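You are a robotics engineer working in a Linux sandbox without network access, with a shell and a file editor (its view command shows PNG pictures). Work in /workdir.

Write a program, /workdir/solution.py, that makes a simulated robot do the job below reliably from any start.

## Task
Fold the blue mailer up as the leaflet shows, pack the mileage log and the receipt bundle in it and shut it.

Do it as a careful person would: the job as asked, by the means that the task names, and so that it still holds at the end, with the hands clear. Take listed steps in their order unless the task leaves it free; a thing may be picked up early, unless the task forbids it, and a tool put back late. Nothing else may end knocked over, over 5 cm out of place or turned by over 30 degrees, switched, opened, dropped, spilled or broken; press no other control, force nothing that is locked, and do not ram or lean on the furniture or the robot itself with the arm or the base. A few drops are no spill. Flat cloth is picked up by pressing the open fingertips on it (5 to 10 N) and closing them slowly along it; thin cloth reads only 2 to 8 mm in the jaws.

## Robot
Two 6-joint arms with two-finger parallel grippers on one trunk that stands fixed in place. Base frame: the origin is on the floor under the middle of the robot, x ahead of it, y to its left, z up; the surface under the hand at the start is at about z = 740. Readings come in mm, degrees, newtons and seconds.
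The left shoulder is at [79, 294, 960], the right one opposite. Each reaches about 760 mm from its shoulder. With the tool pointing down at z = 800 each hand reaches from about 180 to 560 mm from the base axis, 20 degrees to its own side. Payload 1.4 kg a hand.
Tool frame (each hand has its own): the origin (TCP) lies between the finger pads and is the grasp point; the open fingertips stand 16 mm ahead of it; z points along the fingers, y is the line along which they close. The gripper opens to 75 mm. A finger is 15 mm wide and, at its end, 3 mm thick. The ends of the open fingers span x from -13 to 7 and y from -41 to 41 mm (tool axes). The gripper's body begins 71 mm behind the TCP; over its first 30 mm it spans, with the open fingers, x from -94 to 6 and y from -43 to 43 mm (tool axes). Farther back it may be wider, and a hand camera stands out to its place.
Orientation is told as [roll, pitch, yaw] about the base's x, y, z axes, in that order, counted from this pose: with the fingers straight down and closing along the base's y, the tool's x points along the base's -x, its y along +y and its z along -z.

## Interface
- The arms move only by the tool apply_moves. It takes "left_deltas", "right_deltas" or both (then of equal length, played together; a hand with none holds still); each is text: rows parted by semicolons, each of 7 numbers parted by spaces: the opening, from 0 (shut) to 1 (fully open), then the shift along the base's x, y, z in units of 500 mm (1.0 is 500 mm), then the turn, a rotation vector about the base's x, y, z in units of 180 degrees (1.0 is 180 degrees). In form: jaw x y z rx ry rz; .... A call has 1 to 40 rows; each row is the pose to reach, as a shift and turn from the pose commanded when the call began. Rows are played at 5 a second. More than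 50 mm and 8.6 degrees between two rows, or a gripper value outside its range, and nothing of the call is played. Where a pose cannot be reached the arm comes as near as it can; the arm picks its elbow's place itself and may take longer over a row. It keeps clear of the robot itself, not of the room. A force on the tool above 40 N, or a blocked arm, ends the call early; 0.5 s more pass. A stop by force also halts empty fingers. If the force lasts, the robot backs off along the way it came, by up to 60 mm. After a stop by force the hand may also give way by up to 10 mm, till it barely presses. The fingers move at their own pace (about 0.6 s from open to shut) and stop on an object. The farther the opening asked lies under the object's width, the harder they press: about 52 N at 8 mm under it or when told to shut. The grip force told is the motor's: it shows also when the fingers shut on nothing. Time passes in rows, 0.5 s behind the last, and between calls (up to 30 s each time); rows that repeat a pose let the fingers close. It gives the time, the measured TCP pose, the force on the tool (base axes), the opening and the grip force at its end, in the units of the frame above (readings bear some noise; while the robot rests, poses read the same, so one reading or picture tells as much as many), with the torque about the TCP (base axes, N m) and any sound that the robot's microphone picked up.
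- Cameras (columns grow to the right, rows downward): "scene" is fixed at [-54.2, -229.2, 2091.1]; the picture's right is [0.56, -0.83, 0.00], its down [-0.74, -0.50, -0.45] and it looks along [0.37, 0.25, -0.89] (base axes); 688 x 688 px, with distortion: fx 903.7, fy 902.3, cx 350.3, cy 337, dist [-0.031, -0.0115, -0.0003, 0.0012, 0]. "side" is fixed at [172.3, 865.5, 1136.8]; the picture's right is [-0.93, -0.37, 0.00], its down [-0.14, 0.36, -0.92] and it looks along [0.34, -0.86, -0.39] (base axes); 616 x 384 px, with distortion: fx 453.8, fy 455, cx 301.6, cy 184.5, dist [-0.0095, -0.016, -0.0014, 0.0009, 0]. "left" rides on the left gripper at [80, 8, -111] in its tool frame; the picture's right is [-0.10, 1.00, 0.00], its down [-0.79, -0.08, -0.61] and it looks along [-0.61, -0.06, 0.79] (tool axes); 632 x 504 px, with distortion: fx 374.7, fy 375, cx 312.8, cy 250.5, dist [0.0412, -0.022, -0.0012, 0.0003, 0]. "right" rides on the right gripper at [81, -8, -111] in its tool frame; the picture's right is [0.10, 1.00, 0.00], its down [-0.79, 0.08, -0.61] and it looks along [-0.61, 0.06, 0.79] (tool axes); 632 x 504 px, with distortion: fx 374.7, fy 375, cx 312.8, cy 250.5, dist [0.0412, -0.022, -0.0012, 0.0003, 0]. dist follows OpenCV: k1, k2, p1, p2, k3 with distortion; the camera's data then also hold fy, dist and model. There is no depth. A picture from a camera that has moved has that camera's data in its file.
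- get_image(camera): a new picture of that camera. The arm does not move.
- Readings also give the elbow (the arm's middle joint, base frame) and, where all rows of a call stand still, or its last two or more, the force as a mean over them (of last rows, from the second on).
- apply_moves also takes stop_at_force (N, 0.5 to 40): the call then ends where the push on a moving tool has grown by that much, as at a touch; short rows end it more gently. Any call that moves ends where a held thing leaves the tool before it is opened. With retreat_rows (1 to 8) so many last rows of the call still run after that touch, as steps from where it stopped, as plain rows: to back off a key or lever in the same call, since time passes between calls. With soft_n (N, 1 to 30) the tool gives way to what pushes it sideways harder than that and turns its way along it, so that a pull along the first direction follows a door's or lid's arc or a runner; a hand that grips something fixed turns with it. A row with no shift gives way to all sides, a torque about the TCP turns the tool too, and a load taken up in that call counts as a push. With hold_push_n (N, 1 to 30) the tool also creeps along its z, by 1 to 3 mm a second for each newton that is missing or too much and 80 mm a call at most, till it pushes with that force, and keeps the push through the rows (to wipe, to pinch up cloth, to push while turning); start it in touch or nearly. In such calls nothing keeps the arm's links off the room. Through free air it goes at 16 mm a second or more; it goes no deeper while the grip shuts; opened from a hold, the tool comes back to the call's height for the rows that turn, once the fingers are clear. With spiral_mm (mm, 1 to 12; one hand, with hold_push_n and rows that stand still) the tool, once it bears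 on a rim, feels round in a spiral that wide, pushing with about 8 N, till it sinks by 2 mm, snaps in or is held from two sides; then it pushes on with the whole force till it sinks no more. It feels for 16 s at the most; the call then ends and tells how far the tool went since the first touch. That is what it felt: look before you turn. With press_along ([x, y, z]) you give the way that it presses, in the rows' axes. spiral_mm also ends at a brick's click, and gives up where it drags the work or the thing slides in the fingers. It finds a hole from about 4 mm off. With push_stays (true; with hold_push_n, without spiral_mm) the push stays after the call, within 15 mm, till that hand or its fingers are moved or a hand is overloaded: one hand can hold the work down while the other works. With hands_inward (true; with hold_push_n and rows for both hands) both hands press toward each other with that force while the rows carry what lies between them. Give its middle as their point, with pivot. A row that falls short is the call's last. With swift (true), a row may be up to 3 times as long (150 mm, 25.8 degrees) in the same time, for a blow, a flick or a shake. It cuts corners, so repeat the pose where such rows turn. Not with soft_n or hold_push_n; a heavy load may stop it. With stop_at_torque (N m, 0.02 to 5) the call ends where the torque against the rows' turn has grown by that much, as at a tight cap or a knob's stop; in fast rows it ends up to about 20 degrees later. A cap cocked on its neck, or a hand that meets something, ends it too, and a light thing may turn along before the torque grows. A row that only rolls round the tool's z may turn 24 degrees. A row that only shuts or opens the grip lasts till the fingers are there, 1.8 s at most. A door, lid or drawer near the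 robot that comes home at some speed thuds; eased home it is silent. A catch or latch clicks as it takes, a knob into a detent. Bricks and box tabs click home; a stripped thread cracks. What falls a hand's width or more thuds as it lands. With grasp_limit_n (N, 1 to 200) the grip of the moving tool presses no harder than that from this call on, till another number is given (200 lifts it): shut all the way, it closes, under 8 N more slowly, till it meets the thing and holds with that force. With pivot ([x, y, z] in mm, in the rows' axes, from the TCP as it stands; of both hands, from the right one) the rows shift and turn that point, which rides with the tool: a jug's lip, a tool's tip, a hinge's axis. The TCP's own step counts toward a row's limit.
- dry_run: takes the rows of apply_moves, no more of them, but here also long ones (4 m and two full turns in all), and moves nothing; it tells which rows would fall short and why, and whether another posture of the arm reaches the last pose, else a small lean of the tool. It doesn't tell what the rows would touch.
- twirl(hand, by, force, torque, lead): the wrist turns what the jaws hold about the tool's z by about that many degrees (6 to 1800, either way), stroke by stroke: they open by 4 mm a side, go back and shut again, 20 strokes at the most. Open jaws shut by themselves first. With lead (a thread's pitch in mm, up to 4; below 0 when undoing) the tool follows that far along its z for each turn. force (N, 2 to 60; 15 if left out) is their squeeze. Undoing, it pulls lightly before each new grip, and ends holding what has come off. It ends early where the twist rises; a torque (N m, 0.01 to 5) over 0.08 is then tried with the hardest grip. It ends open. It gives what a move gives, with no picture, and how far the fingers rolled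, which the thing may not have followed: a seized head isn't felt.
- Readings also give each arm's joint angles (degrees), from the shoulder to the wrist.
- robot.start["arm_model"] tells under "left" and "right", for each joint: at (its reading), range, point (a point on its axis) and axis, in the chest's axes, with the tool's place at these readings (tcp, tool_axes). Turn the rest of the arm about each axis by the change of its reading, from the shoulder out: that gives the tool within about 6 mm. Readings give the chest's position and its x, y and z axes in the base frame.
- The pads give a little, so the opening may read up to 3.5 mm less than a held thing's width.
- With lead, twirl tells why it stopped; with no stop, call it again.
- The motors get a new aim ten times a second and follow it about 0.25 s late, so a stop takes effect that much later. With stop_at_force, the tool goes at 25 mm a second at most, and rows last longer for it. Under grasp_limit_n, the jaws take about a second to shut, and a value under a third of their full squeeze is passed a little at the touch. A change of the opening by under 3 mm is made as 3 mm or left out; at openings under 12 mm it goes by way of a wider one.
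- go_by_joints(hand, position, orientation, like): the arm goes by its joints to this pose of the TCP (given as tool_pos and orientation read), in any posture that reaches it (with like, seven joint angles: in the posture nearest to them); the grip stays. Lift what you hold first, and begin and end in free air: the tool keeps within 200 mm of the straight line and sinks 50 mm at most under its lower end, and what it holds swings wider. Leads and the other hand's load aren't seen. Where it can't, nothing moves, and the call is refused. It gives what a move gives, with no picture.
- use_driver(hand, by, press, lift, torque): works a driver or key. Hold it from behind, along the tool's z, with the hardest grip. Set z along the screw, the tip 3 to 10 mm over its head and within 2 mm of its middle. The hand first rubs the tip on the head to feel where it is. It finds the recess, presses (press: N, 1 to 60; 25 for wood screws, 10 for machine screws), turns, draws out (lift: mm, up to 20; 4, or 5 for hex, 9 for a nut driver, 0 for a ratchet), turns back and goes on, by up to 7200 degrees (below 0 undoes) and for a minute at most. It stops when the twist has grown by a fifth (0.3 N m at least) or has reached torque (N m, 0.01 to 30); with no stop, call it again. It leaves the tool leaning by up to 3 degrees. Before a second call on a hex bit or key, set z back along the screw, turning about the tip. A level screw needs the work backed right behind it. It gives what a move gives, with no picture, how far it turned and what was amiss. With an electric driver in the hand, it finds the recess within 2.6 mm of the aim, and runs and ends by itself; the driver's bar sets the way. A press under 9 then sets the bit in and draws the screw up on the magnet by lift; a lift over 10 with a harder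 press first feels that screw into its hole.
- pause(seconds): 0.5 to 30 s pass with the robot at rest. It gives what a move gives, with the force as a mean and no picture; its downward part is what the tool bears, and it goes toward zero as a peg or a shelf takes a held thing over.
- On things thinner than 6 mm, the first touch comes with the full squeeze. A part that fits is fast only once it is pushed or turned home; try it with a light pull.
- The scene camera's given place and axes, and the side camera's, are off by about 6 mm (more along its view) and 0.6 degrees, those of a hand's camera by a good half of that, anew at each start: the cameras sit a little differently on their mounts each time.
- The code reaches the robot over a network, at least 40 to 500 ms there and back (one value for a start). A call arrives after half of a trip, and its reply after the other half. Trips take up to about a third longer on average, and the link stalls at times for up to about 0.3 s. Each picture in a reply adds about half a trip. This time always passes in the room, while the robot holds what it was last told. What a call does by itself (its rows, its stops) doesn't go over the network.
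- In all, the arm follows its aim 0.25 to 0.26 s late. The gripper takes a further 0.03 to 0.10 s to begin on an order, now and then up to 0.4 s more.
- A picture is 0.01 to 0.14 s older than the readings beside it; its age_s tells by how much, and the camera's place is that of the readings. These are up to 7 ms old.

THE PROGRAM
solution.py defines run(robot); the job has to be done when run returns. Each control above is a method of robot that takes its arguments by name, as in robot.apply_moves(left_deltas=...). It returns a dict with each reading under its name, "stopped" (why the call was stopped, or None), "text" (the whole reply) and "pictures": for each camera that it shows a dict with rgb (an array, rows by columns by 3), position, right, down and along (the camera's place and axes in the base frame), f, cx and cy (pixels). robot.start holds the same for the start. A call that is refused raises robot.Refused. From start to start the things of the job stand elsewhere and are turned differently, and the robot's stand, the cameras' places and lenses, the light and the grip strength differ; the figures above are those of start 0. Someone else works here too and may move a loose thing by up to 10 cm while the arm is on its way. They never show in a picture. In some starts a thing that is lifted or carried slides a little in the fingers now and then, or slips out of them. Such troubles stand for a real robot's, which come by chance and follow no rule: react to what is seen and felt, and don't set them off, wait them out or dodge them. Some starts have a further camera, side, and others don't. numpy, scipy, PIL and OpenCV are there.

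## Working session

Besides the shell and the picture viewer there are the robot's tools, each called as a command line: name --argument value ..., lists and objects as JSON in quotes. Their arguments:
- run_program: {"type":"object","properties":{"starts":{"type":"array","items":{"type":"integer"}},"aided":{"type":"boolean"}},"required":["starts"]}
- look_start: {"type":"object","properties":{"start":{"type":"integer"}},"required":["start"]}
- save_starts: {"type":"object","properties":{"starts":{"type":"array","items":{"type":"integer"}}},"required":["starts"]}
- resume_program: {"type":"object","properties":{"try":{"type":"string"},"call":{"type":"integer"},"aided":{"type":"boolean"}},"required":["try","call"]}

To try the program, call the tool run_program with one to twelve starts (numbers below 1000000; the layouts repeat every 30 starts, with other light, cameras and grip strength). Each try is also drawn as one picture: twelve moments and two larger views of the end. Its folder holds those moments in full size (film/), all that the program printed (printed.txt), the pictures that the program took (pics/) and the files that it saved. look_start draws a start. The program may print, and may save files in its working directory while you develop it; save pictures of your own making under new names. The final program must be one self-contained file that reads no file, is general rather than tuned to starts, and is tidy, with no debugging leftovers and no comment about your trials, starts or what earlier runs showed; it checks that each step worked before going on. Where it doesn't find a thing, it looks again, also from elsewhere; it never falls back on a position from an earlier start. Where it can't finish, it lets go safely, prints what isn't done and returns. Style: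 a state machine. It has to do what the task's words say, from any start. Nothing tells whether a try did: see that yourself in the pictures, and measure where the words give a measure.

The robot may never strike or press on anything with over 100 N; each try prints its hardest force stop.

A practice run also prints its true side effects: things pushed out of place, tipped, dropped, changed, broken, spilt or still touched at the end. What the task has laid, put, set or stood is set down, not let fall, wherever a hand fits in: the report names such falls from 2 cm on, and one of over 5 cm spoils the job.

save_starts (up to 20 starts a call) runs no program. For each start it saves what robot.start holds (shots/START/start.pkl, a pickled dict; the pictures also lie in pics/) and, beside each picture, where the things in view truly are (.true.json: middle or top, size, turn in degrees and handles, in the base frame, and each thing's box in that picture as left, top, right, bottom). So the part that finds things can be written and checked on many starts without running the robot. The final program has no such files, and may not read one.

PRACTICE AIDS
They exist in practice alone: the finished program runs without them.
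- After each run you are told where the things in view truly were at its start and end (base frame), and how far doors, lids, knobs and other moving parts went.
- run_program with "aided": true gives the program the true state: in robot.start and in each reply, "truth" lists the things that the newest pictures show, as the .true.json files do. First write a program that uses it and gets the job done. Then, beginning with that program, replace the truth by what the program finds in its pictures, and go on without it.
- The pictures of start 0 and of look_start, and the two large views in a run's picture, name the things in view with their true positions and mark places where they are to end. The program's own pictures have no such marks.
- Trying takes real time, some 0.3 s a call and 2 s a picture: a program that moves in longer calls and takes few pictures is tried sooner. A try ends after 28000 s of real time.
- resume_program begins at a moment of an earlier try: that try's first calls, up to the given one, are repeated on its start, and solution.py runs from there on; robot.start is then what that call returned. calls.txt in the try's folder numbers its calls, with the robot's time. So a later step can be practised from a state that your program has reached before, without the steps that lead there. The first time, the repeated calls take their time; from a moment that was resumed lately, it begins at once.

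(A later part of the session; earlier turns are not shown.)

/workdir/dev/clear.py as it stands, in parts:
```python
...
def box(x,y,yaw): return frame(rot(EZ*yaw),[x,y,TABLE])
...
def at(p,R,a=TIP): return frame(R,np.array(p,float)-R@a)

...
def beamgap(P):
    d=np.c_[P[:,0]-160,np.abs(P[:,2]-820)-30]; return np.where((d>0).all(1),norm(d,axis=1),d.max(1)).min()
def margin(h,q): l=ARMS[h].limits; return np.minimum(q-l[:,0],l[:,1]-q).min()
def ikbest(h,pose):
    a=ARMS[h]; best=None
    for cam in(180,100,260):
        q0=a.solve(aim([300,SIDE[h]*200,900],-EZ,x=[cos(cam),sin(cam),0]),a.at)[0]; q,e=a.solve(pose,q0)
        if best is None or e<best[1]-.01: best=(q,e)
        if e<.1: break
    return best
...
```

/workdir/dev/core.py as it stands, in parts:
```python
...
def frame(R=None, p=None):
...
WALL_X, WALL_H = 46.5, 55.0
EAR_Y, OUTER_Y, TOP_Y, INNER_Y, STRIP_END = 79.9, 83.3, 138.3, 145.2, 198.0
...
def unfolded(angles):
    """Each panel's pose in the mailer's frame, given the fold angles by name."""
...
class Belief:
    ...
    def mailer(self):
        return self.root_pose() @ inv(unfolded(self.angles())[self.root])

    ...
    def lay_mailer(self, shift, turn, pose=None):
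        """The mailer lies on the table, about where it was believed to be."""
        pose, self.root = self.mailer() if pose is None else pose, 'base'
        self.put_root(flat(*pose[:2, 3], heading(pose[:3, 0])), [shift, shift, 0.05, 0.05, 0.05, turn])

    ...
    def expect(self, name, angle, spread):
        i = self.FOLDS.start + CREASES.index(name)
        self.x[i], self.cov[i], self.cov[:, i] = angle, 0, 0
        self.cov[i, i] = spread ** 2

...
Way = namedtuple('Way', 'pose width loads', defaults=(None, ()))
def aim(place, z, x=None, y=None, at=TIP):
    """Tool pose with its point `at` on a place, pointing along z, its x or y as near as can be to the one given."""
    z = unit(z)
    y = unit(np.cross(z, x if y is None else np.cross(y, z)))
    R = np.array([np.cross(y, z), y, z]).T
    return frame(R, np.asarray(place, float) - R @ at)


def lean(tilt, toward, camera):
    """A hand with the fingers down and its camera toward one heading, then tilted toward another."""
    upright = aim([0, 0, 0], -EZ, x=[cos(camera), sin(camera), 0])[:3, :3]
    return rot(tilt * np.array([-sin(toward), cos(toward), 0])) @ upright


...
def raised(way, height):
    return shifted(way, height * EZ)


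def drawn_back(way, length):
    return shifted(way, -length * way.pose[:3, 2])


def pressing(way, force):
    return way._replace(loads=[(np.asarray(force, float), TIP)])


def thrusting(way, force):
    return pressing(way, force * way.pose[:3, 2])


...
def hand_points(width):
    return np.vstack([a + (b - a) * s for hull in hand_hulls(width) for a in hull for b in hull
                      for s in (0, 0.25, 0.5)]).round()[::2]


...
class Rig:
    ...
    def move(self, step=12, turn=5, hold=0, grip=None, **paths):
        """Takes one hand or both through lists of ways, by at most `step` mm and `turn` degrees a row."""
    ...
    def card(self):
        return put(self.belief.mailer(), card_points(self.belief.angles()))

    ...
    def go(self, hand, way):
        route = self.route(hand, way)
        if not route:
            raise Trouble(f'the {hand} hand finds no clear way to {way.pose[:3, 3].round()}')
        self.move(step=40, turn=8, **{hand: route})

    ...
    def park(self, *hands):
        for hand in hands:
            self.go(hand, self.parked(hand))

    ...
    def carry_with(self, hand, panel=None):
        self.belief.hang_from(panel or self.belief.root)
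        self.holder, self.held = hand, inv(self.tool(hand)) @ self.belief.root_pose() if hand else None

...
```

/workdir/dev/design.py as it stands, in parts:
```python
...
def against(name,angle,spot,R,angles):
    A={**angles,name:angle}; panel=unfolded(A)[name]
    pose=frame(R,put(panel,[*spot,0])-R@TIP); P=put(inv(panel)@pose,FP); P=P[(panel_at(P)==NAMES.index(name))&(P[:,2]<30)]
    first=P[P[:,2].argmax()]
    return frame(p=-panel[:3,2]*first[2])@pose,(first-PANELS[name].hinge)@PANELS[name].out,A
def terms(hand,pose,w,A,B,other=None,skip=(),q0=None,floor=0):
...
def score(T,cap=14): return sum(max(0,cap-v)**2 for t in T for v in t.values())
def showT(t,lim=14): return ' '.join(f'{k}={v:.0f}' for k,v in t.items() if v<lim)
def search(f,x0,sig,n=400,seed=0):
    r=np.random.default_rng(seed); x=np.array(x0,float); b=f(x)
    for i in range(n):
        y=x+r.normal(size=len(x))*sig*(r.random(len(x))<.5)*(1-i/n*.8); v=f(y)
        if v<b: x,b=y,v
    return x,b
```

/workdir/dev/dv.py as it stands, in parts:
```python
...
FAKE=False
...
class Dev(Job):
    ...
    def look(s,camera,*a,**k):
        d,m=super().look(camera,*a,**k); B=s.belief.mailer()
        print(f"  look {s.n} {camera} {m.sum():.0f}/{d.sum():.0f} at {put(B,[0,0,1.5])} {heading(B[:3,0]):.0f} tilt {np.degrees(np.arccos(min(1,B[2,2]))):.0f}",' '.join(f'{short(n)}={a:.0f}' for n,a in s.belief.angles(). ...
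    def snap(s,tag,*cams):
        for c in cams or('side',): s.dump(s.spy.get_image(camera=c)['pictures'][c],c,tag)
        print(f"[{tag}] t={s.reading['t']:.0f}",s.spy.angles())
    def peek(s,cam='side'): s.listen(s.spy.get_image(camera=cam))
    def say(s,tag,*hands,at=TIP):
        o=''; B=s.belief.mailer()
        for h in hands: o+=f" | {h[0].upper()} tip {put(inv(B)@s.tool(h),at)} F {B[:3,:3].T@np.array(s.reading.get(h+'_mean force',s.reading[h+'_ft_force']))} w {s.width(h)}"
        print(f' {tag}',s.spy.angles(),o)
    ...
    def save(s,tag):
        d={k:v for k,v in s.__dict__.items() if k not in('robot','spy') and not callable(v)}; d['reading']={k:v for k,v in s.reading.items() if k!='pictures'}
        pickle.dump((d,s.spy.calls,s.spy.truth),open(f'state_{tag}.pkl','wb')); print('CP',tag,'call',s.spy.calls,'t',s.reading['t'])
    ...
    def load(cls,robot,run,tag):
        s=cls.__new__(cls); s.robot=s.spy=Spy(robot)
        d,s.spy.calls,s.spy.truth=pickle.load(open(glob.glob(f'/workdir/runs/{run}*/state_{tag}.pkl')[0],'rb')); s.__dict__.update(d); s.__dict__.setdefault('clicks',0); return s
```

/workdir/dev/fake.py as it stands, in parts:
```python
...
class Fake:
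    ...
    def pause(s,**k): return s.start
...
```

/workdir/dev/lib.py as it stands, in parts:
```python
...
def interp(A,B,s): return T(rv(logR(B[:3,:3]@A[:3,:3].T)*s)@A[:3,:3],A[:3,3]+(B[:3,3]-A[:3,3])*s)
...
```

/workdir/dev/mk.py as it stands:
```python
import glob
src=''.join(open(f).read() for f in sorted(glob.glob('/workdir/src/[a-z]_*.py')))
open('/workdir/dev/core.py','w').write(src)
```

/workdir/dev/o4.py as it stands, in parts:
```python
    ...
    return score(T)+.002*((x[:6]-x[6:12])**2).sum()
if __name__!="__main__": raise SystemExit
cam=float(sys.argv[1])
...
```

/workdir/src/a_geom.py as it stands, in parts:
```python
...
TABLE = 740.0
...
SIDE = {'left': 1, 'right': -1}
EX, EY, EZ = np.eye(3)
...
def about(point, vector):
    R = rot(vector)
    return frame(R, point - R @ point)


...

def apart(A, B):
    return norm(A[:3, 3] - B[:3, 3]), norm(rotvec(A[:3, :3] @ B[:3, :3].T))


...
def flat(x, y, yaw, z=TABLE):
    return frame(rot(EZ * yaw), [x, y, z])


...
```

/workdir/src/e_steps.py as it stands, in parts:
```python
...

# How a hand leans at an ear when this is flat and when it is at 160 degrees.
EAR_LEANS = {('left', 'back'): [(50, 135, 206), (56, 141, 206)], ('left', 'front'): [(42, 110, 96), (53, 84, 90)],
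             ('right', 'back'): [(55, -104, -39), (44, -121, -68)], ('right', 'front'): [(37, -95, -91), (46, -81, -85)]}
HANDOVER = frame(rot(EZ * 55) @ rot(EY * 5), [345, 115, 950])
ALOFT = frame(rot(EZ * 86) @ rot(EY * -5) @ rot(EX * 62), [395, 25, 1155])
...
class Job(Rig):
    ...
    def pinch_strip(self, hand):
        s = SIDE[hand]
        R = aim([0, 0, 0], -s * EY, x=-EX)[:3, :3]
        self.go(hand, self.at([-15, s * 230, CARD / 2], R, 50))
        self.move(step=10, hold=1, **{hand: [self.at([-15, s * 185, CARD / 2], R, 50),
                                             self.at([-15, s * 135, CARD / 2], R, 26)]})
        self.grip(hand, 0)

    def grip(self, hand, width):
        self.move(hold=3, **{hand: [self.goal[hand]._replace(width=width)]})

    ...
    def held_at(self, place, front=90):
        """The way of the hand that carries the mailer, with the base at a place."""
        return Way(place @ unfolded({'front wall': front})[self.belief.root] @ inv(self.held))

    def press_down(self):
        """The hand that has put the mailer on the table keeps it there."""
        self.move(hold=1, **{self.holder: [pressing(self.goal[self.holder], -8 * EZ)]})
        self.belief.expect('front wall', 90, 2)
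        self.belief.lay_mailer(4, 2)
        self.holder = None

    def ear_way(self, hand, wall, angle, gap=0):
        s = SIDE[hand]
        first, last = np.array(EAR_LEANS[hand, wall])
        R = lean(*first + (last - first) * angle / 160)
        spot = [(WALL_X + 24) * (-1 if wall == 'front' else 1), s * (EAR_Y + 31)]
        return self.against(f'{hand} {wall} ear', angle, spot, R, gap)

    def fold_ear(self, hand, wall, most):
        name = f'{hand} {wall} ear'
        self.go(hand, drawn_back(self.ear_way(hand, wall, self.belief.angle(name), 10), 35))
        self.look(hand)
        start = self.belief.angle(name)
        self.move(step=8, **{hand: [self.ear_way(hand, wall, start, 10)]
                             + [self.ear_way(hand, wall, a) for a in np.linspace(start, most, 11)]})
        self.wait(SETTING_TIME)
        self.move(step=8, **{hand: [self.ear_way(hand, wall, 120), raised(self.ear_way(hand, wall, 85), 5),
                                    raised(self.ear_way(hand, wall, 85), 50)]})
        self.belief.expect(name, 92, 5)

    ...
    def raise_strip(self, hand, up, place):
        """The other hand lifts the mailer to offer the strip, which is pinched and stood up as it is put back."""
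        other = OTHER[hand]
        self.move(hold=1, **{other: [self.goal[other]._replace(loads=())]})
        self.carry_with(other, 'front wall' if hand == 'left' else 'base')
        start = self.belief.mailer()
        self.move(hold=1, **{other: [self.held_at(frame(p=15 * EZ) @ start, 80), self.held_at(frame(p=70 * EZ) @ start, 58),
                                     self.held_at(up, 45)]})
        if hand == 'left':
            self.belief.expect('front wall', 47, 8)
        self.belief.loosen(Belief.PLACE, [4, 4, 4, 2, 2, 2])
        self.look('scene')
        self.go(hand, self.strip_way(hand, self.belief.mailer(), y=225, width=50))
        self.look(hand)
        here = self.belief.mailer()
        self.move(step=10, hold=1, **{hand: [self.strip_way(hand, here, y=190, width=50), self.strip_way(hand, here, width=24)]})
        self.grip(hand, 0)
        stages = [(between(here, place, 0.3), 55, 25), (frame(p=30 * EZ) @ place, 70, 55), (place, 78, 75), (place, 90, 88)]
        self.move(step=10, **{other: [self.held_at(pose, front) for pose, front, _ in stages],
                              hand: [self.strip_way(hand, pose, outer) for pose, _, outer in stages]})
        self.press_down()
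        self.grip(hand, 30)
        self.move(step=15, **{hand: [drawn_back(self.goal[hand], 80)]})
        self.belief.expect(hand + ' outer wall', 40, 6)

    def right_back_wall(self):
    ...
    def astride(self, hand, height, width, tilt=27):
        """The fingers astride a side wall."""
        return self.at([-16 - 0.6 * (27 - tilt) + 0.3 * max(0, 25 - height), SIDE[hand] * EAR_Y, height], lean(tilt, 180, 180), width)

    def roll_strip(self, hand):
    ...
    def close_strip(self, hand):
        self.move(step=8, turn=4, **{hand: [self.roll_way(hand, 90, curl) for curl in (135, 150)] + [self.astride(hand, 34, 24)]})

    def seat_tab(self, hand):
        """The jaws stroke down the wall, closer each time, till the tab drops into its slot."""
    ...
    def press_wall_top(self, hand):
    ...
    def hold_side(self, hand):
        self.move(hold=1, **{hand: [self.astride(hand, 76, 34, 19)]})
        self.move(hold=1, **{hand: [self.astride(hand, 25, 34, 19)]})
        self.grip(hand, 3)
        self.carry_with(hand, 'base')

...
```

```bash
cd /workdir/dev; cat > o6.py <<'E'
from design import *
import sys
hand,wall=sys.argv[1:3]; s=SIDE[hand]; name=f'{hand} {wall} ear'
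LOCK={'left '+n:90 for n in('front ear','back ear','outer wall','wall top','inner wall')}
if hand=='right': A0={'front wall':88,'back wall':88.5,**LOCK}; B=box(365,205,0); other=(at([-20.8,79.9,25],lean(19,180,180)),9)
else:
    A0={'front wall':90,'back wall':78}; B=box(360,165,0)
    other=(unfolded({'front wall':90})['front wall']@aim([-WALL_X-16,-48,1.5],[cos(30),sin(30),0],x=-EY),2)
if wall=='front': A0[hand+' back ear']=92
a0=-36 if wall=='back' else 0
KEY=[a0,60,155]
def ev(x,pr=False):
    T=[];q=None
    def P(a):
        L=[np.interp(a,KEY,x[i:9:3]) for i in range(3)]
        return against(name,a,[(WALL_X+x[9])*(-1 if wall=='front' else 1),s*(EAR_Y+x[10])],lean(*L),A0)
    seq=[(a0,10,35,0),(a0,10,0,0)]+[(a,0,0,0) for a in np.linspace(a0,155,8)]+[(85,0,0,25),(85,0,0,50)]
    for a,gap,back,up in seq:
        pose,lever,A=P(a); n=unfolded(A)[name][:3,2]
        pose=frame(p=-gap*n-back*pose[:3,2]+up*EZ)@pose
        if q is None: q=ikbest(hand,B@pose)[0]
        t,q=terms(hand,pose,0,A,B,other,skip=(name,),q0=q)
        for k in t:
            if k[:2] in('bw','fw') and a>120: t[k]+=6
        t['flare']=14-.6*abs(lever-x[10]); t['lever']=(lever-14)*1.0; t['tip']=(44-x[10])*1.1; t['high']=(41-x[9]); T.append(t)
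        if pr: print('  ',round(a),showT(t,12),q.round(),round(lever))
    return score(T)+.002*((x[0:3]-x[3:6])**2+(x[3:6]-x[6:9])**2).sum()
f,l=np.array(EAR_LEANS[hand,wall],float); x0=np.r_[f+(l-f)*a0/160,f+(l-f)*60/160,l,24,31]
print('old',round(ev(x0))); 
if len(sys.argv)>3: ev(x0,True)
x,b=search(ev,x0,np.array([4,7,10]*3+[2,1.5]),450); print(x.round().astype(int).tolist(),round(b)); ev(x,True)
E
(python3 o6.py right back > /tmp/a & python3 o6.py left back > /tmp/b; wait); cat /tmp/a /tmp/b | cut -c1-150;(python3 o6.py right front > /tmp/a & python3 o6.py left front > /tmp/b; wait); cat /tmp/a /tmp/b | cut -c1-150
```

```text
old 3222
[64, -108, -13, 49, -101, -54, 48, -127, -88, 29, 31] 911
   -36 lim=10 flare=11 [  40.   51.  119.  -50.   62. -110.] 26
   -36 bw2=12 rlw13=-1 row14=8 rwt15=11 leaf=3 flare=11 [  42.   56.  111.  -48.   64. -109.] 26
   -36 rlw13=3 row14=10 rwt15=10 riw16=11 leaf=10 flare=11 [  42.   55.  113.  -50.   64. -109.] 26
   -9  [ 41.  50. 116. -41.  62. -99.] 33
   19 flare=8 [ 42.  44. 119. -33.  63. -88.] 41
   46 flare=8 [ 45.  41. 117. -24.  65. -76.] 41
   73 flare=11 [ 49.  40. 114. -20.  71. -64.] 35
   100 flare=11 [ 53.  41. 112. -21.  79. -54.] 36
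   128 rfe11=8 rlw13=11 [ 56.  44. 107. -19.  87. -44.] 34
   155 rfe11=8 rlw13=8 flare=12 [ 57.  47. 100. -15.  93. -36.] 35
   85 flare=11 [ 51.  36. 113. -16.  74. -59.] 35
   85 flare=11 [ 51.  33. 112. -11.  74. -59.] 35
old 1814
[52, 125, 230, 56, 139, 205, 64, 143, 195, 28, 33] 219
   -36 llw7=11 [-19.  40. 120.   0.  41.  40.] 33
   -36 llw7=11 table=11 leaf=9 [-15.  45. 118.  -8.  42.  46.] 33
   -36 llw7=9 [-16.  44. 120.  -7.  42.  44.] 33
   -9 flare=9 [-20.  40. 125. -10.  41.  34.] 41
   19 flare=10 [-22.  35. 134. -16.  41.  26.] 39
   46 flare=9 [-21.  31. 143. -26.  42.  22.] 42
   73  [-19.  28. 151. -37.  44.  22.] 35
   100 flare=12 [-16.  30. 155. -49.  45.  24.] 37
   128 flare=11 [-12.  33. 157. -60.  47.  27.] 38
   155  [ -9.  37. 157. -69.  49.  28.] 30
   85  [-18.  21. 153. -34.  44.  22.] 36
   85  [-18.  13. 152. -26.  44.  22.] 36
old 105
[36, -90, -93, 40, -90, -97, 47, -87, -84, 25, 31] 35
   0  [ 52.  30. 113.   7.  69. -30.] 28
   0  [ 53.  37. 109.   3.  70. -28.] 28
   0  [ 52.  38. 107.   5.  69. -29.] 28
   22 flare=11 lever=12 [ 51.  38. 107.   4.  67. -29.] 26
   44  [ 49.  40. 104.   5.  66. -28.] 30
   66  [ 48.  42. 101.   5.  65. -28.] 33
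   89 flare=12 [ 48.  43.  99.   4.  63. -31.] 27
   111  [ 49.  45.  98.   3.  62. -32.] 29
   133  [ 50.  45.  97.   1.  62. -34.] 31
   155  [ 51.  45.  99.  -2.  61. -35.] 32
   85  [ 48.  40.  98.   9.  64. -30.] 29
   85  [ 48.  37.  97.  13.  64. -30.] 29
old 155
[47, 103, 120, 43, 107, 124, 49, 85, 83, 26, 31] 14
   0  [-26.  17. 137.  40.  45. -91.] 30
   0  [-20.  20. 141.  27.  44. -83.] 30
   0  [-19.  21. 139.  27.  44. -81.] 30
   22  [-18.  21. 137.  25.  45. -77.] 33
   44 flare=12 [-15.  21. 136.  22.  46. -72.] 35
   66  [-12.  22. 135.  21.  47. -70.] 30
   89  [-10.  24. 132.  24.  45. -78.] 31
   111  [ -8.  26. 130.  28.  44. -87.] 31
   133  [ -7.  27. 129.  32.  43. -97.] 32
   155  [  -6.   28.  128.   37.   42. -108.] 32
   85  [-11.  19. 131.  30.  46. -77.] 31
   85  [-11.  15. 129.  36.  46. -77.] 31
```

```bash
cd /workdir/dev; cat > o7.py <<'E'
from design import *
import sys
hand='right'; s=-1
LOCK={'left '+n:90 for n in('front ear','back ear','outer wall','wall top','inner wall')}
other=(at([-20.8,79.9,25],lean(19,180,180)),9)
def ev(x,pr=False,wall='back'):
    name=f'{hand} {wall} ear'; A0={'front wall':88,'back wall':88.5,**LOCK}
    if wall=='front': A0[hand+' back ear']=92
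    a0=-36 if wall=='back' else 0; KEY=[a0,60,155]
    B=box(*x[11:14])
    T=[];q=None
    def P(a):
        L=[np.interp(a,KEY,x[i:9:3]) for i in range(3)]
        return against(name,a,[(WALL_X+x[9])*(-1 if wall=='front' else 1),s*(EAR_Y+x[10])],lean(*L),A0)
    seq=[(a0,10,35,0),(a0,10,0,0)]+[(a,0,0,0) for a in np.linspace(a0,155,8)]+[(85,0,0,25),(85,0,0,50)]
    for a,gap,back,up in seq:
        pose,lever,A=P(a); n=unfolded(A)[name][:3,2]
        pose=frame(p=-gap*n-back*pose[:3,2]+up*EZ)@pose
        if q is None: q=ikbest(hand,B@pose)[0]
        t,q=terms(hand,pose,0,A,B,other,skip=(name,),q0=q)
        for k in t:
            if k[:2] in('bw','fw') and a>120: t[k]+=6
        t['flare']=14-.6*abs(lever-x[10]); t['lever']=(lever-14)*1.0; t['tip']=(44-x[10])*1.1; t['high']=(41-x[9]); T.append(t)
        if pr: print('  ',round(a),showT(t,12),q.round(),round(lever))
    ql,e=ikbest('left',B@other[0]); W=put(B@other[0],hand_points(9)); C=put(B,card(A0)); V=C[C[:,1]>-40]
    t={'Llim':margin('left',ql)*2-6-5*e,'Ltrunk':beamgap(W)-28,'cleaf':((480+.65*(V[:,2]-TABLE)-V[:,0]).min())*.84-10,'ctray':C[:,1].min()+10}; T+=[t]*4
    if pr: print('  ',showT(t,99),ql.round())
    return score(T)+.002*((x[0:3]-x[3:6])**2+(x[3:6]-x[6:9])**2).sum()
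if __name__=='__main__':
    x0=np.r_[60,-112,-25,52,-110,-54,48,-127,-80,28,32,360,200,float(sys.argv[1])]
    x,b=search(ev,x0,np.array([4,7,10]*3+[2,1.5,8,12,5]),900); print(x.round().astype(int).tolist(),round(b)); ev(x,True)
E
(python3 o7.py -25 > /tmp/a & python3 o7.py 20 > /tmp/b; wait); cat /tmp/a /tmp/b | cut -c1-150
```

```text
[67, -86, 1, 46, -105, -53, 44, -129, -85, 27, 32, 363, 254, -21] 276
   -36  [ 45.  52. 124. -60.  64. -99.] 31
   -36  [ 47.  57. 115. -57.  66. -98.] 31
   -36 riw16=12 [ 48.  56. 117. -59.  67. -98.] 31
   -9 flare=8 [ 51.  49. 121. -51.  75. -86.] 42
   19 flare=8 [ 57.  44. 121. -40.  85. -70.] 41
   46 flare=8 [ 61.  42. 114. -25.  93. -54.] 41
   73 flare=11 [ 64.  44. 104. -13.  99. -41.] 37
   100 flare=11 [ 66.  48.  95.  -6. 105. -32.] 37
   128 rfe11=9 rlw13=11 flare=12 [ 67.  53.  84.   2. 110. -24.] 35
   155 rfe11=10 rlw13=8 hand=11 flare=11 [ 66.  58.  73.  11. 114. -16.] 36
   85 flare=11 [ 65.  42. 100.  -6. 102. -37.] 38
   85 flare=11 [ 65.  39.  99.  -2. 102. -37.] 38
   Llim=80 Ltrunk=53 cleaf=27 ctray=65 [ -8.  19. 132.  12.  81. -28.]
[70, -99, -15, 53, -101, -35, 44, -128, -86, 28, 32, 356, 244, -11] 365
   -36 flare=12 [ 45.  54. 121. -64.  66. -93.] 29
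   -36 rlw13=7 riw16=11 flare=12 [ 47.  59. 112. -60.  68. -92.] 29
   -36 riw16=11 flare=12 [ 47.  58. 115. -62.  68. -92.] 29
   -9 flare=10 [ 48.  53. 120. -56.  70. -88.] 39
   19 flare=8 [ 51.  47. 124. -50.  74. -82.] 42
   46 flare=8 [ 55.  44. 122. -40.  79. -76.] 42
   73 flare=10 [ 59.  43. 116. -31.  86. -66.] 39
   100  [ 63.  45. 107. -21.  94. -52.] 35
   128 rfe11=8 rlw13=11 flare=12 [ 64.  49.  96. -10. 100. -39.] 36
   155 rfe11=10 rlw13=8 hand=11 flare=11 [ 64.  53.  84.   1. 105. -26.] 36
   85 flare=10 [ 61.  40. 113. -23.  90. -60.] 39
   85 flare=10 [ 61.  36. 112. -18.  90. -60.] 39
   Llim=67 Ltrunk=29 cleaf=43 ctray=52 [ -6.  15. 138.   8.  85. -16.]
```

```bash
cd /workdir/dev; cat > o8.py <<'E'
from o7 import *
x0=np.r_[36, -90, -93, 40, -90, -97, 47, -87, -84, 25, 31,363,254,-21]
print(round(ev(x0,wall='front')))
x,b=search(lambda x:ev(x,wall='front'),x0,np.array([4,7,10]*3+[2,1.5,0,0,0]),400); print(x.round().astype(int).tolist(),round(b)); ev(x,True,'front')
E
python3 o8.py | cut -c1-150
```

```text
2106
[33, -70, -84, 42, -87, -94, 40, -89, -84, 27, 32, 363, 254, -21] 42
   0 flare=12 [62. 40. 94. 17. 76. -9.] 35
   0 flare=12 [63. 46. 89. 14. 77. -8.] 35
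   0 flare=12 [62. 47. 89. 15. 76. -9.] 35
   22 flare=11 [61. 44. 96.  6. 77. -7.] 26
   44  [ 60.  42. 101.  -2.  80.  -4.] 31
   66  [ 60.  43. 101.  -6.  82.  -3.] 35
   89  [60. 45. 96. -3. 82. -5.] 30
   111  [60. 48. 92.  0. 83. -8.] 30
   133  [ 61.  50.  87.   3.  84. -10.] 32
   155  [ 63.  52.  83.   5.  85. -11.] 34
   85  [60. 42. 96.  1. 82. -5.] 30
   85  [60. 39. 95.  5. 82. -5.] 30
   Llim=80 Ltrunk=53 cleaf=27 ctray=65 [ -8.  19. 132.  12.  81. -28.]
```

```bash
cd /workdir; python3 - <<'E'
p='src/e_steps.py'; s=open(p).read()
a=s.index('# How a hand leans at an ear'); b=s.index('HANDOVER =')
s=s[:a]+'''# How a hand leans at an ear at three fold angles, and where it pushes: how far up the wall and how far out.
EAR_PUSHES = {
    ('left', 'back'): ({-36: (52, 125, 230), 60: (56, 139, 205), 155: (64, 143, 195)}, (28, 33)),
    ('left', 'front'): ({0: (47, 103, 120), 60: (43, 107, 124), 155: (49, 85, 83)}, (-26, 31)),
    ('right', 'back'): ({-36: (67, -86, 1), 60: (46, -105, -53), 155: (44, -129, -85)}, (27, 32)),
    ('right', 'front'): ({0: (33, -70, -84), 60: (42, -87, -94), 155: (40, -89, -84)}, (-27, 32))}
'''+s[b:]
a=s.index('    def ear_way'); b=s.index('    def fold_ear')
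s=s[:a]+'''    def ear_way(self, hand, wall, angle, gap=0):
        leans, (up, out) = EAR_PUSHES[hand, wall]
        spot = [up + math.copysign(WALL_X, up), SIDE[hand] * (EAR_Y + out)]
        return self.against(f'{hand} {wall} ear', angle, spot, lean(*blend(leans, angle)), gap)

'''+s[b:]
s=s.replace('''        self.move(hold=1, **{self.holder: [pressing(self.goal[self.holder], -8 * EZ)]})
''','''        way = self.goal[self.holder]
        self.move(hold=1, **{self.holder: [pressing(way, -8 * EZ) if self.holder == 'right' else thrusting(way, 6)]})
''')
open(p,'w').write(s)
p='src/a_geom.py'; s=open(p).read()
s=s.replace('''def apart(A, B):''','''def blend(table, key):
    """Interpolates between the rows of a table."""
    return np.array([np.interp(key, list(table), column) for column in zip(*table.values())])


def apart(A, B):''')
open(p,'w').write(s)
E
cat > dev/exp.py <<'E'
from dv import *
def run(robot):
    g=Dev.load(robot,'069','left'); b=g.belief; h='left'
    def st(t,c='side'): g.peek(c); g.say(t,h)
    g.move(hold=1,left=[g.astride(h,76,34)]); g.move(hold=1,left=[g.astride(h,34,34)]); g.seat_tab(h); st('seated'); g.press_wall_top(h); st('pressed')
    if not g.clicks and not FAKE: return
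    w=g.wait; g.wait=lambda t:(st('wait','scene'),w(t))
    g.hold_side('left'); g.grip('right',24); g.move(right=[drawn_back(g.goal['right'],70)]); g.park('right'); st('R off'); h='right'
    here=b.mailer(); place=flat(363,254,-21)
    g.move(left=[g.held_at(frame(p=8*EZ)@here),g.held_at(frame(p=8*EZ)@place),g.held_at(place)]); g.press_down(); g.look('scene'); g.save('moved')
    g.fold_ear(h,'back',148); st('back ear','scene'); g.fold_ear(h,'front',148); st('front ear','scene'); g.park(h); g.save('ears')
    g.raise_strip(h,flat(360,190,-8,TABLE+60)@about(np.array([0,80,0.]),EX*-20),flat(365,150,0)); g.look(h); g.save('raised')
    g.roll_strip(h); g.save('rolled'); g.close_strip(h); st('shut','scene')
    g.seat_tab(h); st('seated','scene')
    g.press_wall_top(h); g.snap('pressed','scene'); g.save('pressed')
    g.park('right'); g.grip('left',30); g.move(left=[raised(g.goal['left'],70)]); g.park('left'); g.look('scene'); g.snap('free','side'); g.save('free')
E
cd dev; python3 mk.py; python3 fake.py 27 | grep -v '^  ' | cut -c1-60 | uniq | tail -14
```

```text
seated t=329  L [-12.7  79.9  14. ] q[ 16  14 148 -12  99  1
pressed t=338  L [-24.  78.  74.] q[ 11   3 137  20  94  38]
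R off t=353  L [-20.8  79.9  25. ] q[ 15  13 141   5  96  14
wait t=371  L [-20.8  79.9  25. ] q[ -7  20 133   8  81 -27]
back ear t=3  L [-20.8  79.9  25. ] q[ -7  20 133   8  81 -2
wait t=12  L [-20.8  79.9  25. ] q[ -7  20 133   8  81 -27]:
front ear t=15  L [-20.8  79.9  25. ] q[ -7  20 133   8  81 
wait t=59  L [-20.8  79.9  25. ] q[ 16  16 139   4  97  15]:
shut t=61  L [-20.8  79.9  25. ] q[ 16  16 139   4  97  15]:
seated t=104  L [-20.8  79.9  25. ] q[ 16  16 139   4  97  1
pressed t=115  L [-20.8  79.9  25. ] q[ 16  16 139   4  97  
free t=127 gap 561
cpu 0.9
```

resume_program --try "069_start27" --call 110 --aided true

```text
start 27: the program ran to its end; ended at 489 s after 85 calls; force stops 0; side effects: none; picture: runs/074_start27/film.png
truly, at the start (base frame, mm): blue mailer middle [377.0, 93.0, 741.0], turned -98.0 degrees; mileage log middle [536.0, -284.0, 752.0], turned -127.0 degrees; blue mailer inside top [381.0, 93.0, 743.0], turned -98.0 degrees; receipt bundle middle [461.0, -219.0, 752.0], turned -136.0 degrees; blue mailer front wall middle [304.0, 103.0, 741.0], turned to 0.0 degrees (shut 90.0, open 0.0); blue mailer right front ear middle [292.0, 4.0, 741.0], turned to -0.0 degrees (shut 90.0, open 0.0); blue mailer right outer wall middle [362.0, -17.0, 741.0], turned to -0.0 degrees (shut 90.0, open 0.0); blue mailer left front ear middle [319.0, 202.0, 741.0], turned to -0.0 degrees (shut 90.0, open 0.0); blue mailer back wall middle [451.0, 83.0, 741.0], turned to -0.0 degrees (shut 90.0, open 0.0); blue mailer left outer wall middle [392.0, 203.0, 741.0], turned to -0.0 degrees (shut 90.0, open 0.0); blue mailer right wall top middle [358.0, -47.0, 741.0], turned to -0.0 degrees (shut 90.0, open 0.0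); blue mailer right back ear middle [436.0, -15.0, 741.0], turned to 0.0 degrees (shut 90.0, open 0.0); blue mailer left wall top middle [396.0, 234.0, 741.0], turned to -0.0 degrees (shut 90.0, open 0.0); blue mailer right inner wall middle [354.0, -77.0, 741.0], turned to -0.0 degrees (shut 90.0, open 0.0); blue mailer left back ear middle [462.0, 183.0, 741.0], turned to 0.0 degrees (shut 90.0, open 0.0); blue mailer left inner wall middle [400.0, 264.0, 741.0], turned to -0.0 degrees (shut 90.0, open 0.0)
truly, at the end (base frame, mm): blue mailer middle [370.0, 154.0, 741.0], turned -90.0 degrees; mileage log middle [536.0, -284.0, 752.0], turned -127.0 degrees; blue mailer inside top [374.0, 154.0, 743.0], turned -90.0 degrees; receipt bundle middle [461.0, -219.0, 752.0], turned -136.0 degrees; blue mailer left lid wing middle [419.0, 246.0, 841.0], turned to 0.7 degrees (shut 90.0, open 0.0); blue mailer left wall top middle [370.0, 235.0, 797.0], turned to 87.7 degrees (shut 90.0, open 0.0); blue mailer left front ear middle [343.0, 235.0, 768.0], turned to 89.4 degrees (shut 90.0, open 0.0); blue mailer left outer wall middle [370.0, 238.0, 769.0], turned to 89.5 degrees (shut 90.0, open 0.0); blue mailer left inner wall middle [370.0, 231.0, 770.0], turned to 91.5 degrees (shut 90.0, open 0.0); blue mailer tuck flap middle [421.0, 154.0, 910.0], turned to -0.0 degrees (shut 90.0, open 0.0); blue mailer lid middle [419.0, 154.0, 841.0], turned to -0.8 degrees (shut 90.0, open 0.0); blue mailer front wall middle [323.0, 155.0, 769.0], turned to 88.9 degrees (shut 90.0, open 0.0); blue mailer back wall middle [417.0, 154.0, 769.0], turned to 89.1 degrees (shut 90.0, open 0.0); records tray middle [499.0, -251.0, 745.0], turned -131.0 degrees; blue mailer right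 lid wing middle [418.0, 62.0, 841.0], turned to -1.5 degrees (shut 90.0, open 0.0); blue mailer right front ear middle [337.0, 61.0, 768.0], turned to 48.1 degrees (shut 90.0, open 0.0)
truly, parts that move: blue mailer front wall turns from 90 (shut) to 0 (open) degrees: 0 at the start, 0 to 90.2 on the way, 88.9 at the end; blue mailer right front ear turns from 90 (shut) to 0 (open) degrees: -0 at the start, -0 to 105.1 on the way, 48.1 at the end; blue mailer right outer wall turns from 90 (shut) to 0 (open) degrees: -0 at the start, -1.8 to 27.3 on the way, 6.2 at the end; blue mailer left front ear turns from 90 (shut) to 0 (open) degrees: -0 at the start, -0 to 90.1 on the way, 89.4 at the end; blue mailer back wall turns from 90 (shut) to 0 (open) degrees: -0 at the start, -0 to 89.1 on the way, 89.1 at the end; blue mailer left outer wall turns from 90 (shut) to 0 (open) degrees: -0 at the start, -0 to 90.5 on the way, 89.5 at the end; blue mailer right wall top turns from 90 (shut) to 0 (open) degrees: -0 at the start, -0 to 81.6 on the way, 40.6 at the end; blue mailer right back ear turns from 90 (shut) to 0 (open) degrees: 0 at the start, -32.9 to 148.8 on the way, 87 at the end
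```

```bash
cd /workdir; W=260 ./lg | sed 's/lfe=[0-9]* //g; s/lbe=[0-9]* //g; s/low=[0-9]* //g;s/lwt=[0-9]* liw=[0-9]* //g'; grep CP runs/074*/log.txt
```

```text
/workdir/runs/074_start27
   >> 300.5 ['heard: click']
 seated box [364.0, 155.0, 741.0] -1 tilt 0 fw=88 bw=88 rbe=-33  | L tip [-10.2  80.2  12.5] F [-0.6 -0.3 -0. ] w 10.5
 pressed box [364.0, 155.0, 742.0] -1 tilt 0 fw=88 bw=89  | L tip [-23.3  78.   73.1] F [ 1.  -0.5 -0.7] w 0.0
 R off box [364.0, 154.0, 741.0] -2 tilt 0 fw=88 bw=89 rbe=-33  | L tip [-20.2  80.   25.9] F [-0.1  0.5  1.3] w 8.9
  look 19 scene 96/99 at [365.2 249.3 741.5] -22 tilt 0 fw=92 bw=89 rbe=-31 | TRUE box [372.0, 249.0, 744.0] -22 tilt 3 fw=88 bw=89 rbe=-33
  look 20 right 64/73 at [365.4 249.9 741.5] -22 tilt 0 fw=92 bw=86 rbe=-33 | TRUE box [372.0, 249.0, 744.0] -22 tilt 3 fw=88 bw=89 rbe=-33
 wait box [372.0, 249.0, 744.0] -22 tilt 3 fw=88 bw=89 rbe=149  | R tip [ 32.4 -51.5  36.2] F [-1.1 -4.8  0.3] w 0.0
 back ear box [373.0, 249.0, 744.0] -22 tilt 3 fw=88 rbe=87  | R tip [ 17.  -92.5  76.2] F [-0.3 -0.6 -1.6] w 0.0
  look 21 right 52/63 at [365.2 249.9 741.5] -22 tilt 0 fw=92 bw=86 rbe=85 | TRUE box [373.0, 249.0, 744.0] -22 tilt 3 fw=88 bw=89 lwt=94 liw=86
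 wait box [388.0, 259.0, 744.0] -22 tilt 2 fw=90 rfe=105 rbe=87 row=2  | R tip [-23.6 -70.7  26.3] F [ 0.4 -9.4  2. ] w 0.0
 front ear box [381.0, 256.0, 744.0] -22 tilt 2 fw=90 rfe=61 rbe=87 row=1  | R tip [-16.5 -91.9  70.5] F [ 1.   5.3 -1.9] w 0.0
  look 22 scene 110/122 at [361.5 200.6 827.4] -8 tilt 19 fw=92 bw=86 rfe=92 rbe=85 | TRUE box [366.0, 200.0, 824.0] -9 tilt 19 fw=90 bw=89 rfe=61 rbe=87
  look 23 right 70/79 at [360.9 200.2 821.1] -8 tilt 18 fw=92 bw=86 rfe=92 rbe=86 | TRUE box [366.0, 200.0, 824.0] -8 tilt 19 fw=90 bw=89 rfe=61
  look 24 right 65/134 at [361.6 158.5 741.5] -0 tilt 0 fw=92 bw=86 rfe=92 rbe=85 row=28 | TRUE box [367.0, 156.0, 743.0] 0 tilt 1 fw=87 bw=89 rfe=61 rbe=87 rlw=-2
 wait box [368.0, 156.0, 743.0] 0 tilt 1 fw=89 rfe=70 rbe=87 rlw=-2 row=10 rwt=42  | R tip [-22.6 -74.5  34.9] F [-0.6 -1.9 -0.2] w 40.8
 shut box [369.0, 155.0, 743.0] 0 tilt 1 fw=89 rfe=74 rbe=87 rlw=-2 row=10 rwt=42  | R tip [-18.8 -83.3  28.8] F [ 1.5  3.2 -0.6] w 23.8
 seated box [370.0, 155.0, 743.0] 0 tilt 1 fw=89 rfe=74 rbe=87 rlw=-2 row=4 rwt=41  | R tip [ -6.9 -93.3   6.9] F [0.2 1.8 2.5] w 8.9
[pressed] t=477 box [370.0, 154.0, 742.0] 0 tilt 1 fw=89 rfe=48 rbe=87 rlw=-2 row=6 rwt=41
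  look 26 scene 44/44 at [363.1 157.7 741.5] -0 tilt 0 fw=92 bw=86 rfe=90 rbe=90 row=90 rwt=90 riw=90 | TRUE box [370.0, 154.0, 741.0] 0 tilt 0 fw=89 bw=89 rfe=48 rlw=-2
[free] t=488 box [370.0, 154.0, 741.0] 0 tilt 0 fw=89 bw=89 rfe=48 rlw=-2
CP moved call 131 t 332.5
CP ears call 146 t 378.6
CP raised call 158 t 402.2
CP rolled call 163 t 422.9
CP pressed call 189 t 476.8
CP free call 195 t 488.2
```

```bash
cd /workdir; python3 - <<'E'
p='src/e_steps.py'; s=open(p).read()
a=s.index('    def press_down'); b=s.index('    def ear_way')
s=s[:a]+'''    def press_down(self):
        """The hand that has put the mailer on the table keeps it there."""
        way = self.goal[self.holder]
        if self.holder == 'left':
            self.grip('left', 16)
            self.grip('left', 0)
        self.move(hold=1, **{self.holder: [pressing(way, -8 * EZ) if self.holder == 'right' else thrusting(way, 10)]})
        self.belief.expect('front wall', 89, 1.5)
        self.belief.lay_mailer(4, 2)
        self.holder = None

'''+s[b:]
s=s.replace('''        self.press_down()
        self.grip(hand, 30)
        self.move(step=15, **{hand: [drawn_back(self.goal[hand], 80)]})
''','''        self.grip(hand, 30)
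        self.move(step=15, **{hand: [drawn_back(self.goal[hand], 80)]})
        self.press_down()
''')
s=s.replace('''        self.grip(hand, 3)
        self.carry_with(hand, 'base')''','''        self.grip(hand, 0)
        self.carry_with(hand, 'base')''')
open(p,'w').write(s)
E
cd dev; python3 mk.py; python3 fake.py 27 | grep -v '^  ' | cut -c1-60 | uniq | tail -14 | grep -v 't='
```

```text
cpu 0.9
```

resume_program --try "069_start27" --call 110 --aided true

```text
start 27: the program ran to its end; ended at 444 s after 66 calls; force stops 1, the hardest at 40 N; side effects: records box right side is still touched; records box right inner is still touched; records box left side is still touched; records box left inner is still touched; picture: runs/075_start27/film.png
truly, at the start (base frame, mm): blue mailer middle [377.0, 93.0, 741.0], turned -98.0 degrees; mileage log middle [536.0, -284.0, 752.0], turned -127.0 degrees; blue mailer inside top [381.0, 93.0, 743.0], turned -98.0 degrees; receipt bundle middle [461.0, -219.0, 752.0], turned -136.0 degrees; blue mailer front wall middle [304.0, 103.0, 741.0], turned to 0.0 degrees (shut 90.0, open 0.0); blue mailer right front ear middle [292.0, 4.0, 741.0], turned to -0.0 degrees (shut 90.0, open 0.0); blue mailer right outer wall middle [362.0, -17.0, 741.0], turned to -0.0 degrees (shut 90.0, open 0.0); blue mailer left front ear middle [319.0, 202.0, 741.0], turned to -0.0 degrees (shut 90.0, open 0.0); blue mailer back wall middle [451.0, 83.0, 741.0], turned to -0.0 degrees (shut 90.0, open 0.0); blue mailer left outer wall middle [392.0, 203.0, 741.0], turned to -0.0 degrees (shut 90.0, open 0.0); blue mailer right wall top middle [358.0, -47.0, 741.0], turned to -0.0 degrees (shut 90.0,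 open 0.0); blue mailer right back ear middle [436.0, -15.0, 741.0], turned to 0.0 degrees (shut 90.0, open 0.0); blue mailer left wall top middle [396.0, 234.0, 741.0], turned to -0.0 degrees (shut 90.0, open 0.0); blue mailer right inner wall middle [354.0, -77.0, 741.0], turned to -0.0 degrees (shut 90.0, open 0.0); blue mailer left back ear middle [462.0, 183.0, 741.0], turned to 0.0 degrees (shut 90.0, open 0.0); blue mailer left inner wall middle [400.0, 264.0, 741.0], turned to -0.0 degrees (shut 90.0, open 0.0)
truly, at the end (base frame, mm): blue mailer middle [372.0, 154.0, 742.0], turned -90.0 degrees; mileage log middle [536.0, -284.0, 752.0], turned -127.0 degrees; blue mailer inside top [376.0, 154.0, 743.0], turned -90.0 degrees; receipt bundle middle [461.0, -219.0, 752.0], turned -136.0 degrees; blue mailer left front ear middle [345.0, 234.0, 768.0], turned to 89.6 degrees (shut 90.0, open 0.0); blue mailer right front ear middle [344.0, 74.0, 768.0], turned to 89.5 degrees (shut 90.0, open 0.0); blue mailer right wall top middle [372.0, 74.0, 798.0], turned to 68.3 degrees (shut 90.0, open 0.0); blue mailer right inner wall middle [372.0, 77.0, 772.0], turned to 111.7 degrees (shut 90.0, open 0.0); blue mailer right outer wall middle [372.0, 70.0, 769.0], turned to 90.0 degrees (shut 90.0, open 0.0); blue mailer left wall top middle [372.0, 233.0, 796.0], turned to 92.5 degrees (shut 90.0, open 0.0); blue mailer left inner wall middle [372.0, 230.0, 769.0], turned to 88.0 degrees (shut 90.0, open 0.0); blue mailer left outer wall middle [372.0, 237.0, 769.0], turned to 90.2 degrees (shut 90.0, open 0.0); blue mailer left back ear middle [399.0, 234.0, 768.0], turned to 89.6 degrees (shut 90.0, open 0.0); blue mailer front wall middle [324.0, 154.0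, 769.0], turned to 88.2 degrees (shut 90.0, open 0.0); blue mailer right lid wing middle [421.0, 62.0, 841.0], turned to -0.0 degrees (shut 90.0, open 0.0); blue mailer left lid wing middle [422.0, 245.0, 841.0], turned to 0.7 degrees (shut 90.0, open 0.0)
truly, parts that move: blue mailer front wall turns from 90 (shut) to 0 (open) degrees: 0 at the start, 0 to 89.8 on the way, 88.2 at the end; blue mailer right front ear turns from 90 (shut) to 0 (open) degrees: -0 at the start, -0 to 165.1 on the way, 89.5 at the end; blue mailer right outer wall turns from 90 (shut) to 0 (open) degrees: -0 at the start, -0.3 to 90.4 on the way, 90 at the end; blue mailer left front ear turns from 90 (shut) to 0 (open) degrees: -0 at the start, -0 to 90.1 on the way, 89.6 at the end; blue mailer back wall turns from 90 (shut) to 0 (open) degrees: -0 at the start, -0 to 88.9 on the way, 88.9 at the end; blue mailer left outer wall turns from 90 (shut) to 0 (open) degrees: -0 at the start, -0 to 90.4 on the way, 90.2 at the end; blue mailer right wall top turns from 90 (shut) to 0 (open) degrees: -0 at the start, -0 to 98.7 on the way, 68.3 at the end; blue mailer right back ear turns from 90 (shut) to 0 (open) degrees: 0 at the start, -32.9 to 146.9 on the way, 89.5 at the end
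```

```bash
cd /workdir; W=260 ./lg | sed 's/lfe=[0-9]* //g; s/lbe=[0-9]* //g; s/low=[0-9]* //g;s/lwt=[0-9]* liw=[0-9]* //g'; grep CP runs/075*/log.txt
```

```text
/workdir/runs/075_start27
   >> 300.5 ['heard: click']
 seated box [364.0, 155.0, 741.0] -1 tilt 0 fw=88 bw=88 rbe=-33  | L tip [-8.7 79.7 14.6] F [-0.1  0.1  1. ] w 10.8
 pressed box [364.0, 155.0, 742.0] -1 tilt 0 fw=88 bw=89  | L tip [-23.9  78.   72.6] F [ 1.3 -1.3 -1.2] w 0.0
 R off box [364.0, 155.0, 742.0] -1 tilt 0 fw=88 bw=89 rbe=-33  | L tip [-21.2  79.6  25.6] F [-0.8  0.2  1.6] w 8.6
  look 19 scene 96/100 at [361.8 250.1 741.5] -22 tilt 0 fw=90 bw=89 rbe=-31 | TRUE box [369.0, 249.0, 742.0] -22 tilt 0 fw=88 bw=89 lwt=93 liw=88
  look 20 right 81/87 at [362.1 250.5 741.5] -22 tilt 0 fw=90 bw=89 rbe=-33 | TRUE box [369.0, 249.0, 742.0] -22 tilt 0 fw=88 bw=89 rbe=-33
 wait box [369.0, 249.0, 742.0] -22 tilt 0 fw=88 bw=89 rbe=147  | R tip [ 28.8 -51.   36.6] F [-1.5 -2.7  0.5] w 0.0
 back ear box [370.0, 249.0, 742.0] -22 tilt 0 fw=88 rbe=86  | R tip [ 15.3 -92.4  74.3] F [ 0.4 -0.1 -0.8] w 0.0
  look 21 right 50/62 at [362.  250.6 741.5] -22 tilt 0 fw=90 bw=89 rbe=85 | TRUE box [370.0, 249.0, 742.0] -22 tilt 0 fw=88 bw=89 lwt=93 liw=88
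 wait box [381.0, 250.0, 743.0] -22 tilt 2 fw=90 rfe=165 rbe=86  | R tip [-26.5 -59.2  28.6] F [ 1.9 -1.5  0.7] w 0.0
 front ear box [380.0, 250.0, 743.0] -22 tilt 2 fw=90 rfe=97 rbe=86  | R tip [-16.  -91.3  72.5] F [ 0.5  1.3 -1.4] w 0.0
  look 22 scene 120/121 at [368.  198.2 826. ] -8 tilt 20 fw=90 bw=89 rfe=93 rbe=85 | TRUE box [374.0, 198.0, 825.0] -8 tilt 19 fw=90 bw=89 rfe=97 rbe=86
  look 23 right 71/77 at [368.1 198.6 821.9] -8 tilt 19 fw=90 bw=89 rfe=95 rbe=86 | TRUE box [374.0, 198.0, 825.0] -8 tilt 19 fw=90 bw=89 rfe=97
  look 24 right 122/133 at [366.1 153.  741.5] 1 tilt 0 fw=90 bw=89 rfe=95 rbe=86 row=40 | TRUE box [370.0, 152.0, 742.0] 0 tilt 0 fw=90 bw=89 rfe=97 riw=1
 wait box [370.0, 152.0, 742.0] 0 tilt 0 fw=90 rfe=94 rbe=89 row=88 rwt=99 riw=18  | R tip [-18.  -65.4  44.4] F [-1.4 -1.3  2.3] w 40.8
 shut box [371.0, 153.0, 742.0] 0 tilt 0 fw=90 rfe=89 rbe=89 row=89 rwt=98 riw=50  | R tip [-13.8 -74.9  39.3] F [0.5 1.5 1.6] w 24.0
   >> 443.4 ['stops so far: 1, the hardest at 40 N', 'stopped in row 1 (left hand): the force on the tool passed its limit at 40 N (the readings are from after the stop); the commanded pose is now the mea']
  ~~~~~~~~~~^^^
  File "/workdir/dev/core.py", line 1125, in seat_tab
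    self.move(hold=2, **{hand: [self.astride(hand, 36, width)]})
    ~~~~~~~~~^^^^^^^^^^^^^^^^^^^^^^^^^^^^^^^^^^^^^^^^^^^^^^^^^^^
  File "/workdir/dev/core.py", line 726, in move
    self.play({hand: rows[hand][first:first + 40] for hand in paths}, grip)
    ~~~~~~~~~^^^^^^^^^^^^^^^^^^^^^^^^^^^^^^^^^^^^^^^^^^^^^^^^^^^^^^^^^^^^^^
  File "/workdir/dev/core.py", line 750, in play
    raise Trouble(f'a move was cut short: {stopped}')
core.Trouble: a move was cut short: stopped in row 1 (left hand): the force on the tool passed its limit at 40 N (the readings are from after the stop); the commanded pose is now the measured one

CP moved call 133 t 331.3
CP ears call 148 t 377.5
CP raised call 162 t 404.6
CP rolled call 166 t 424.1
```

```bash
cd /workdir; cp dev/exp.py dev/exp_right.py; cat > dev/exp.py <<'E'
from dv import *
def run(robot):
    g=Dev.load(robot,'069','left'); b=g.belief
    def st(t):
        r=g.spy.pause(seconds=1); g.reading=r; print(t,'R',r['right_tool_pos'],r['right_orientation'],r.get('right_mean force',r['right_ft_force']),'told',g.told['right'][:3,3],'| L',r['left_tool_pos'],'told',g.told['left'][:3,3])
    st('start')
    g.move(left=[raised(g.goal['left'],30)]); g.go('left',Way(aim([330,380,TABLE+15],-EZ,x=-EX),0)); st('above')
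    r=g.spy.apply_moves(left_deltas='0 0 0 -0.02 0 0 0;0 0 0 -0.04 0 0 0;0 0 0 -0.06 0 0 0;0 0 0 -0.08 0 0 0',stop_at_force=4); print(r['text'][:400]); st('after stop')
    r=g.spy.apply_moves(left_deltas='0 0 0 0.04 0 0 0',right_deltas='0 0 0 0 0 0 0'); st('R zero row')
    r=g.spy.apply_moves(left_deltas=';'.join(f'0 {-.04*k} 0 {.03*k} 0 0 0' for k in range(1,6))); print([l for l in r['text'].split('\n') if 'reach' in l]); st('toward trunk')
    r=g.spy.apply_moves(left_deltas=';'.join(f'0 {.04*k} 0 {-.03*k} 0 0 0' for k in range(1,6))); st('back')
E

```

```text
(no output)
```

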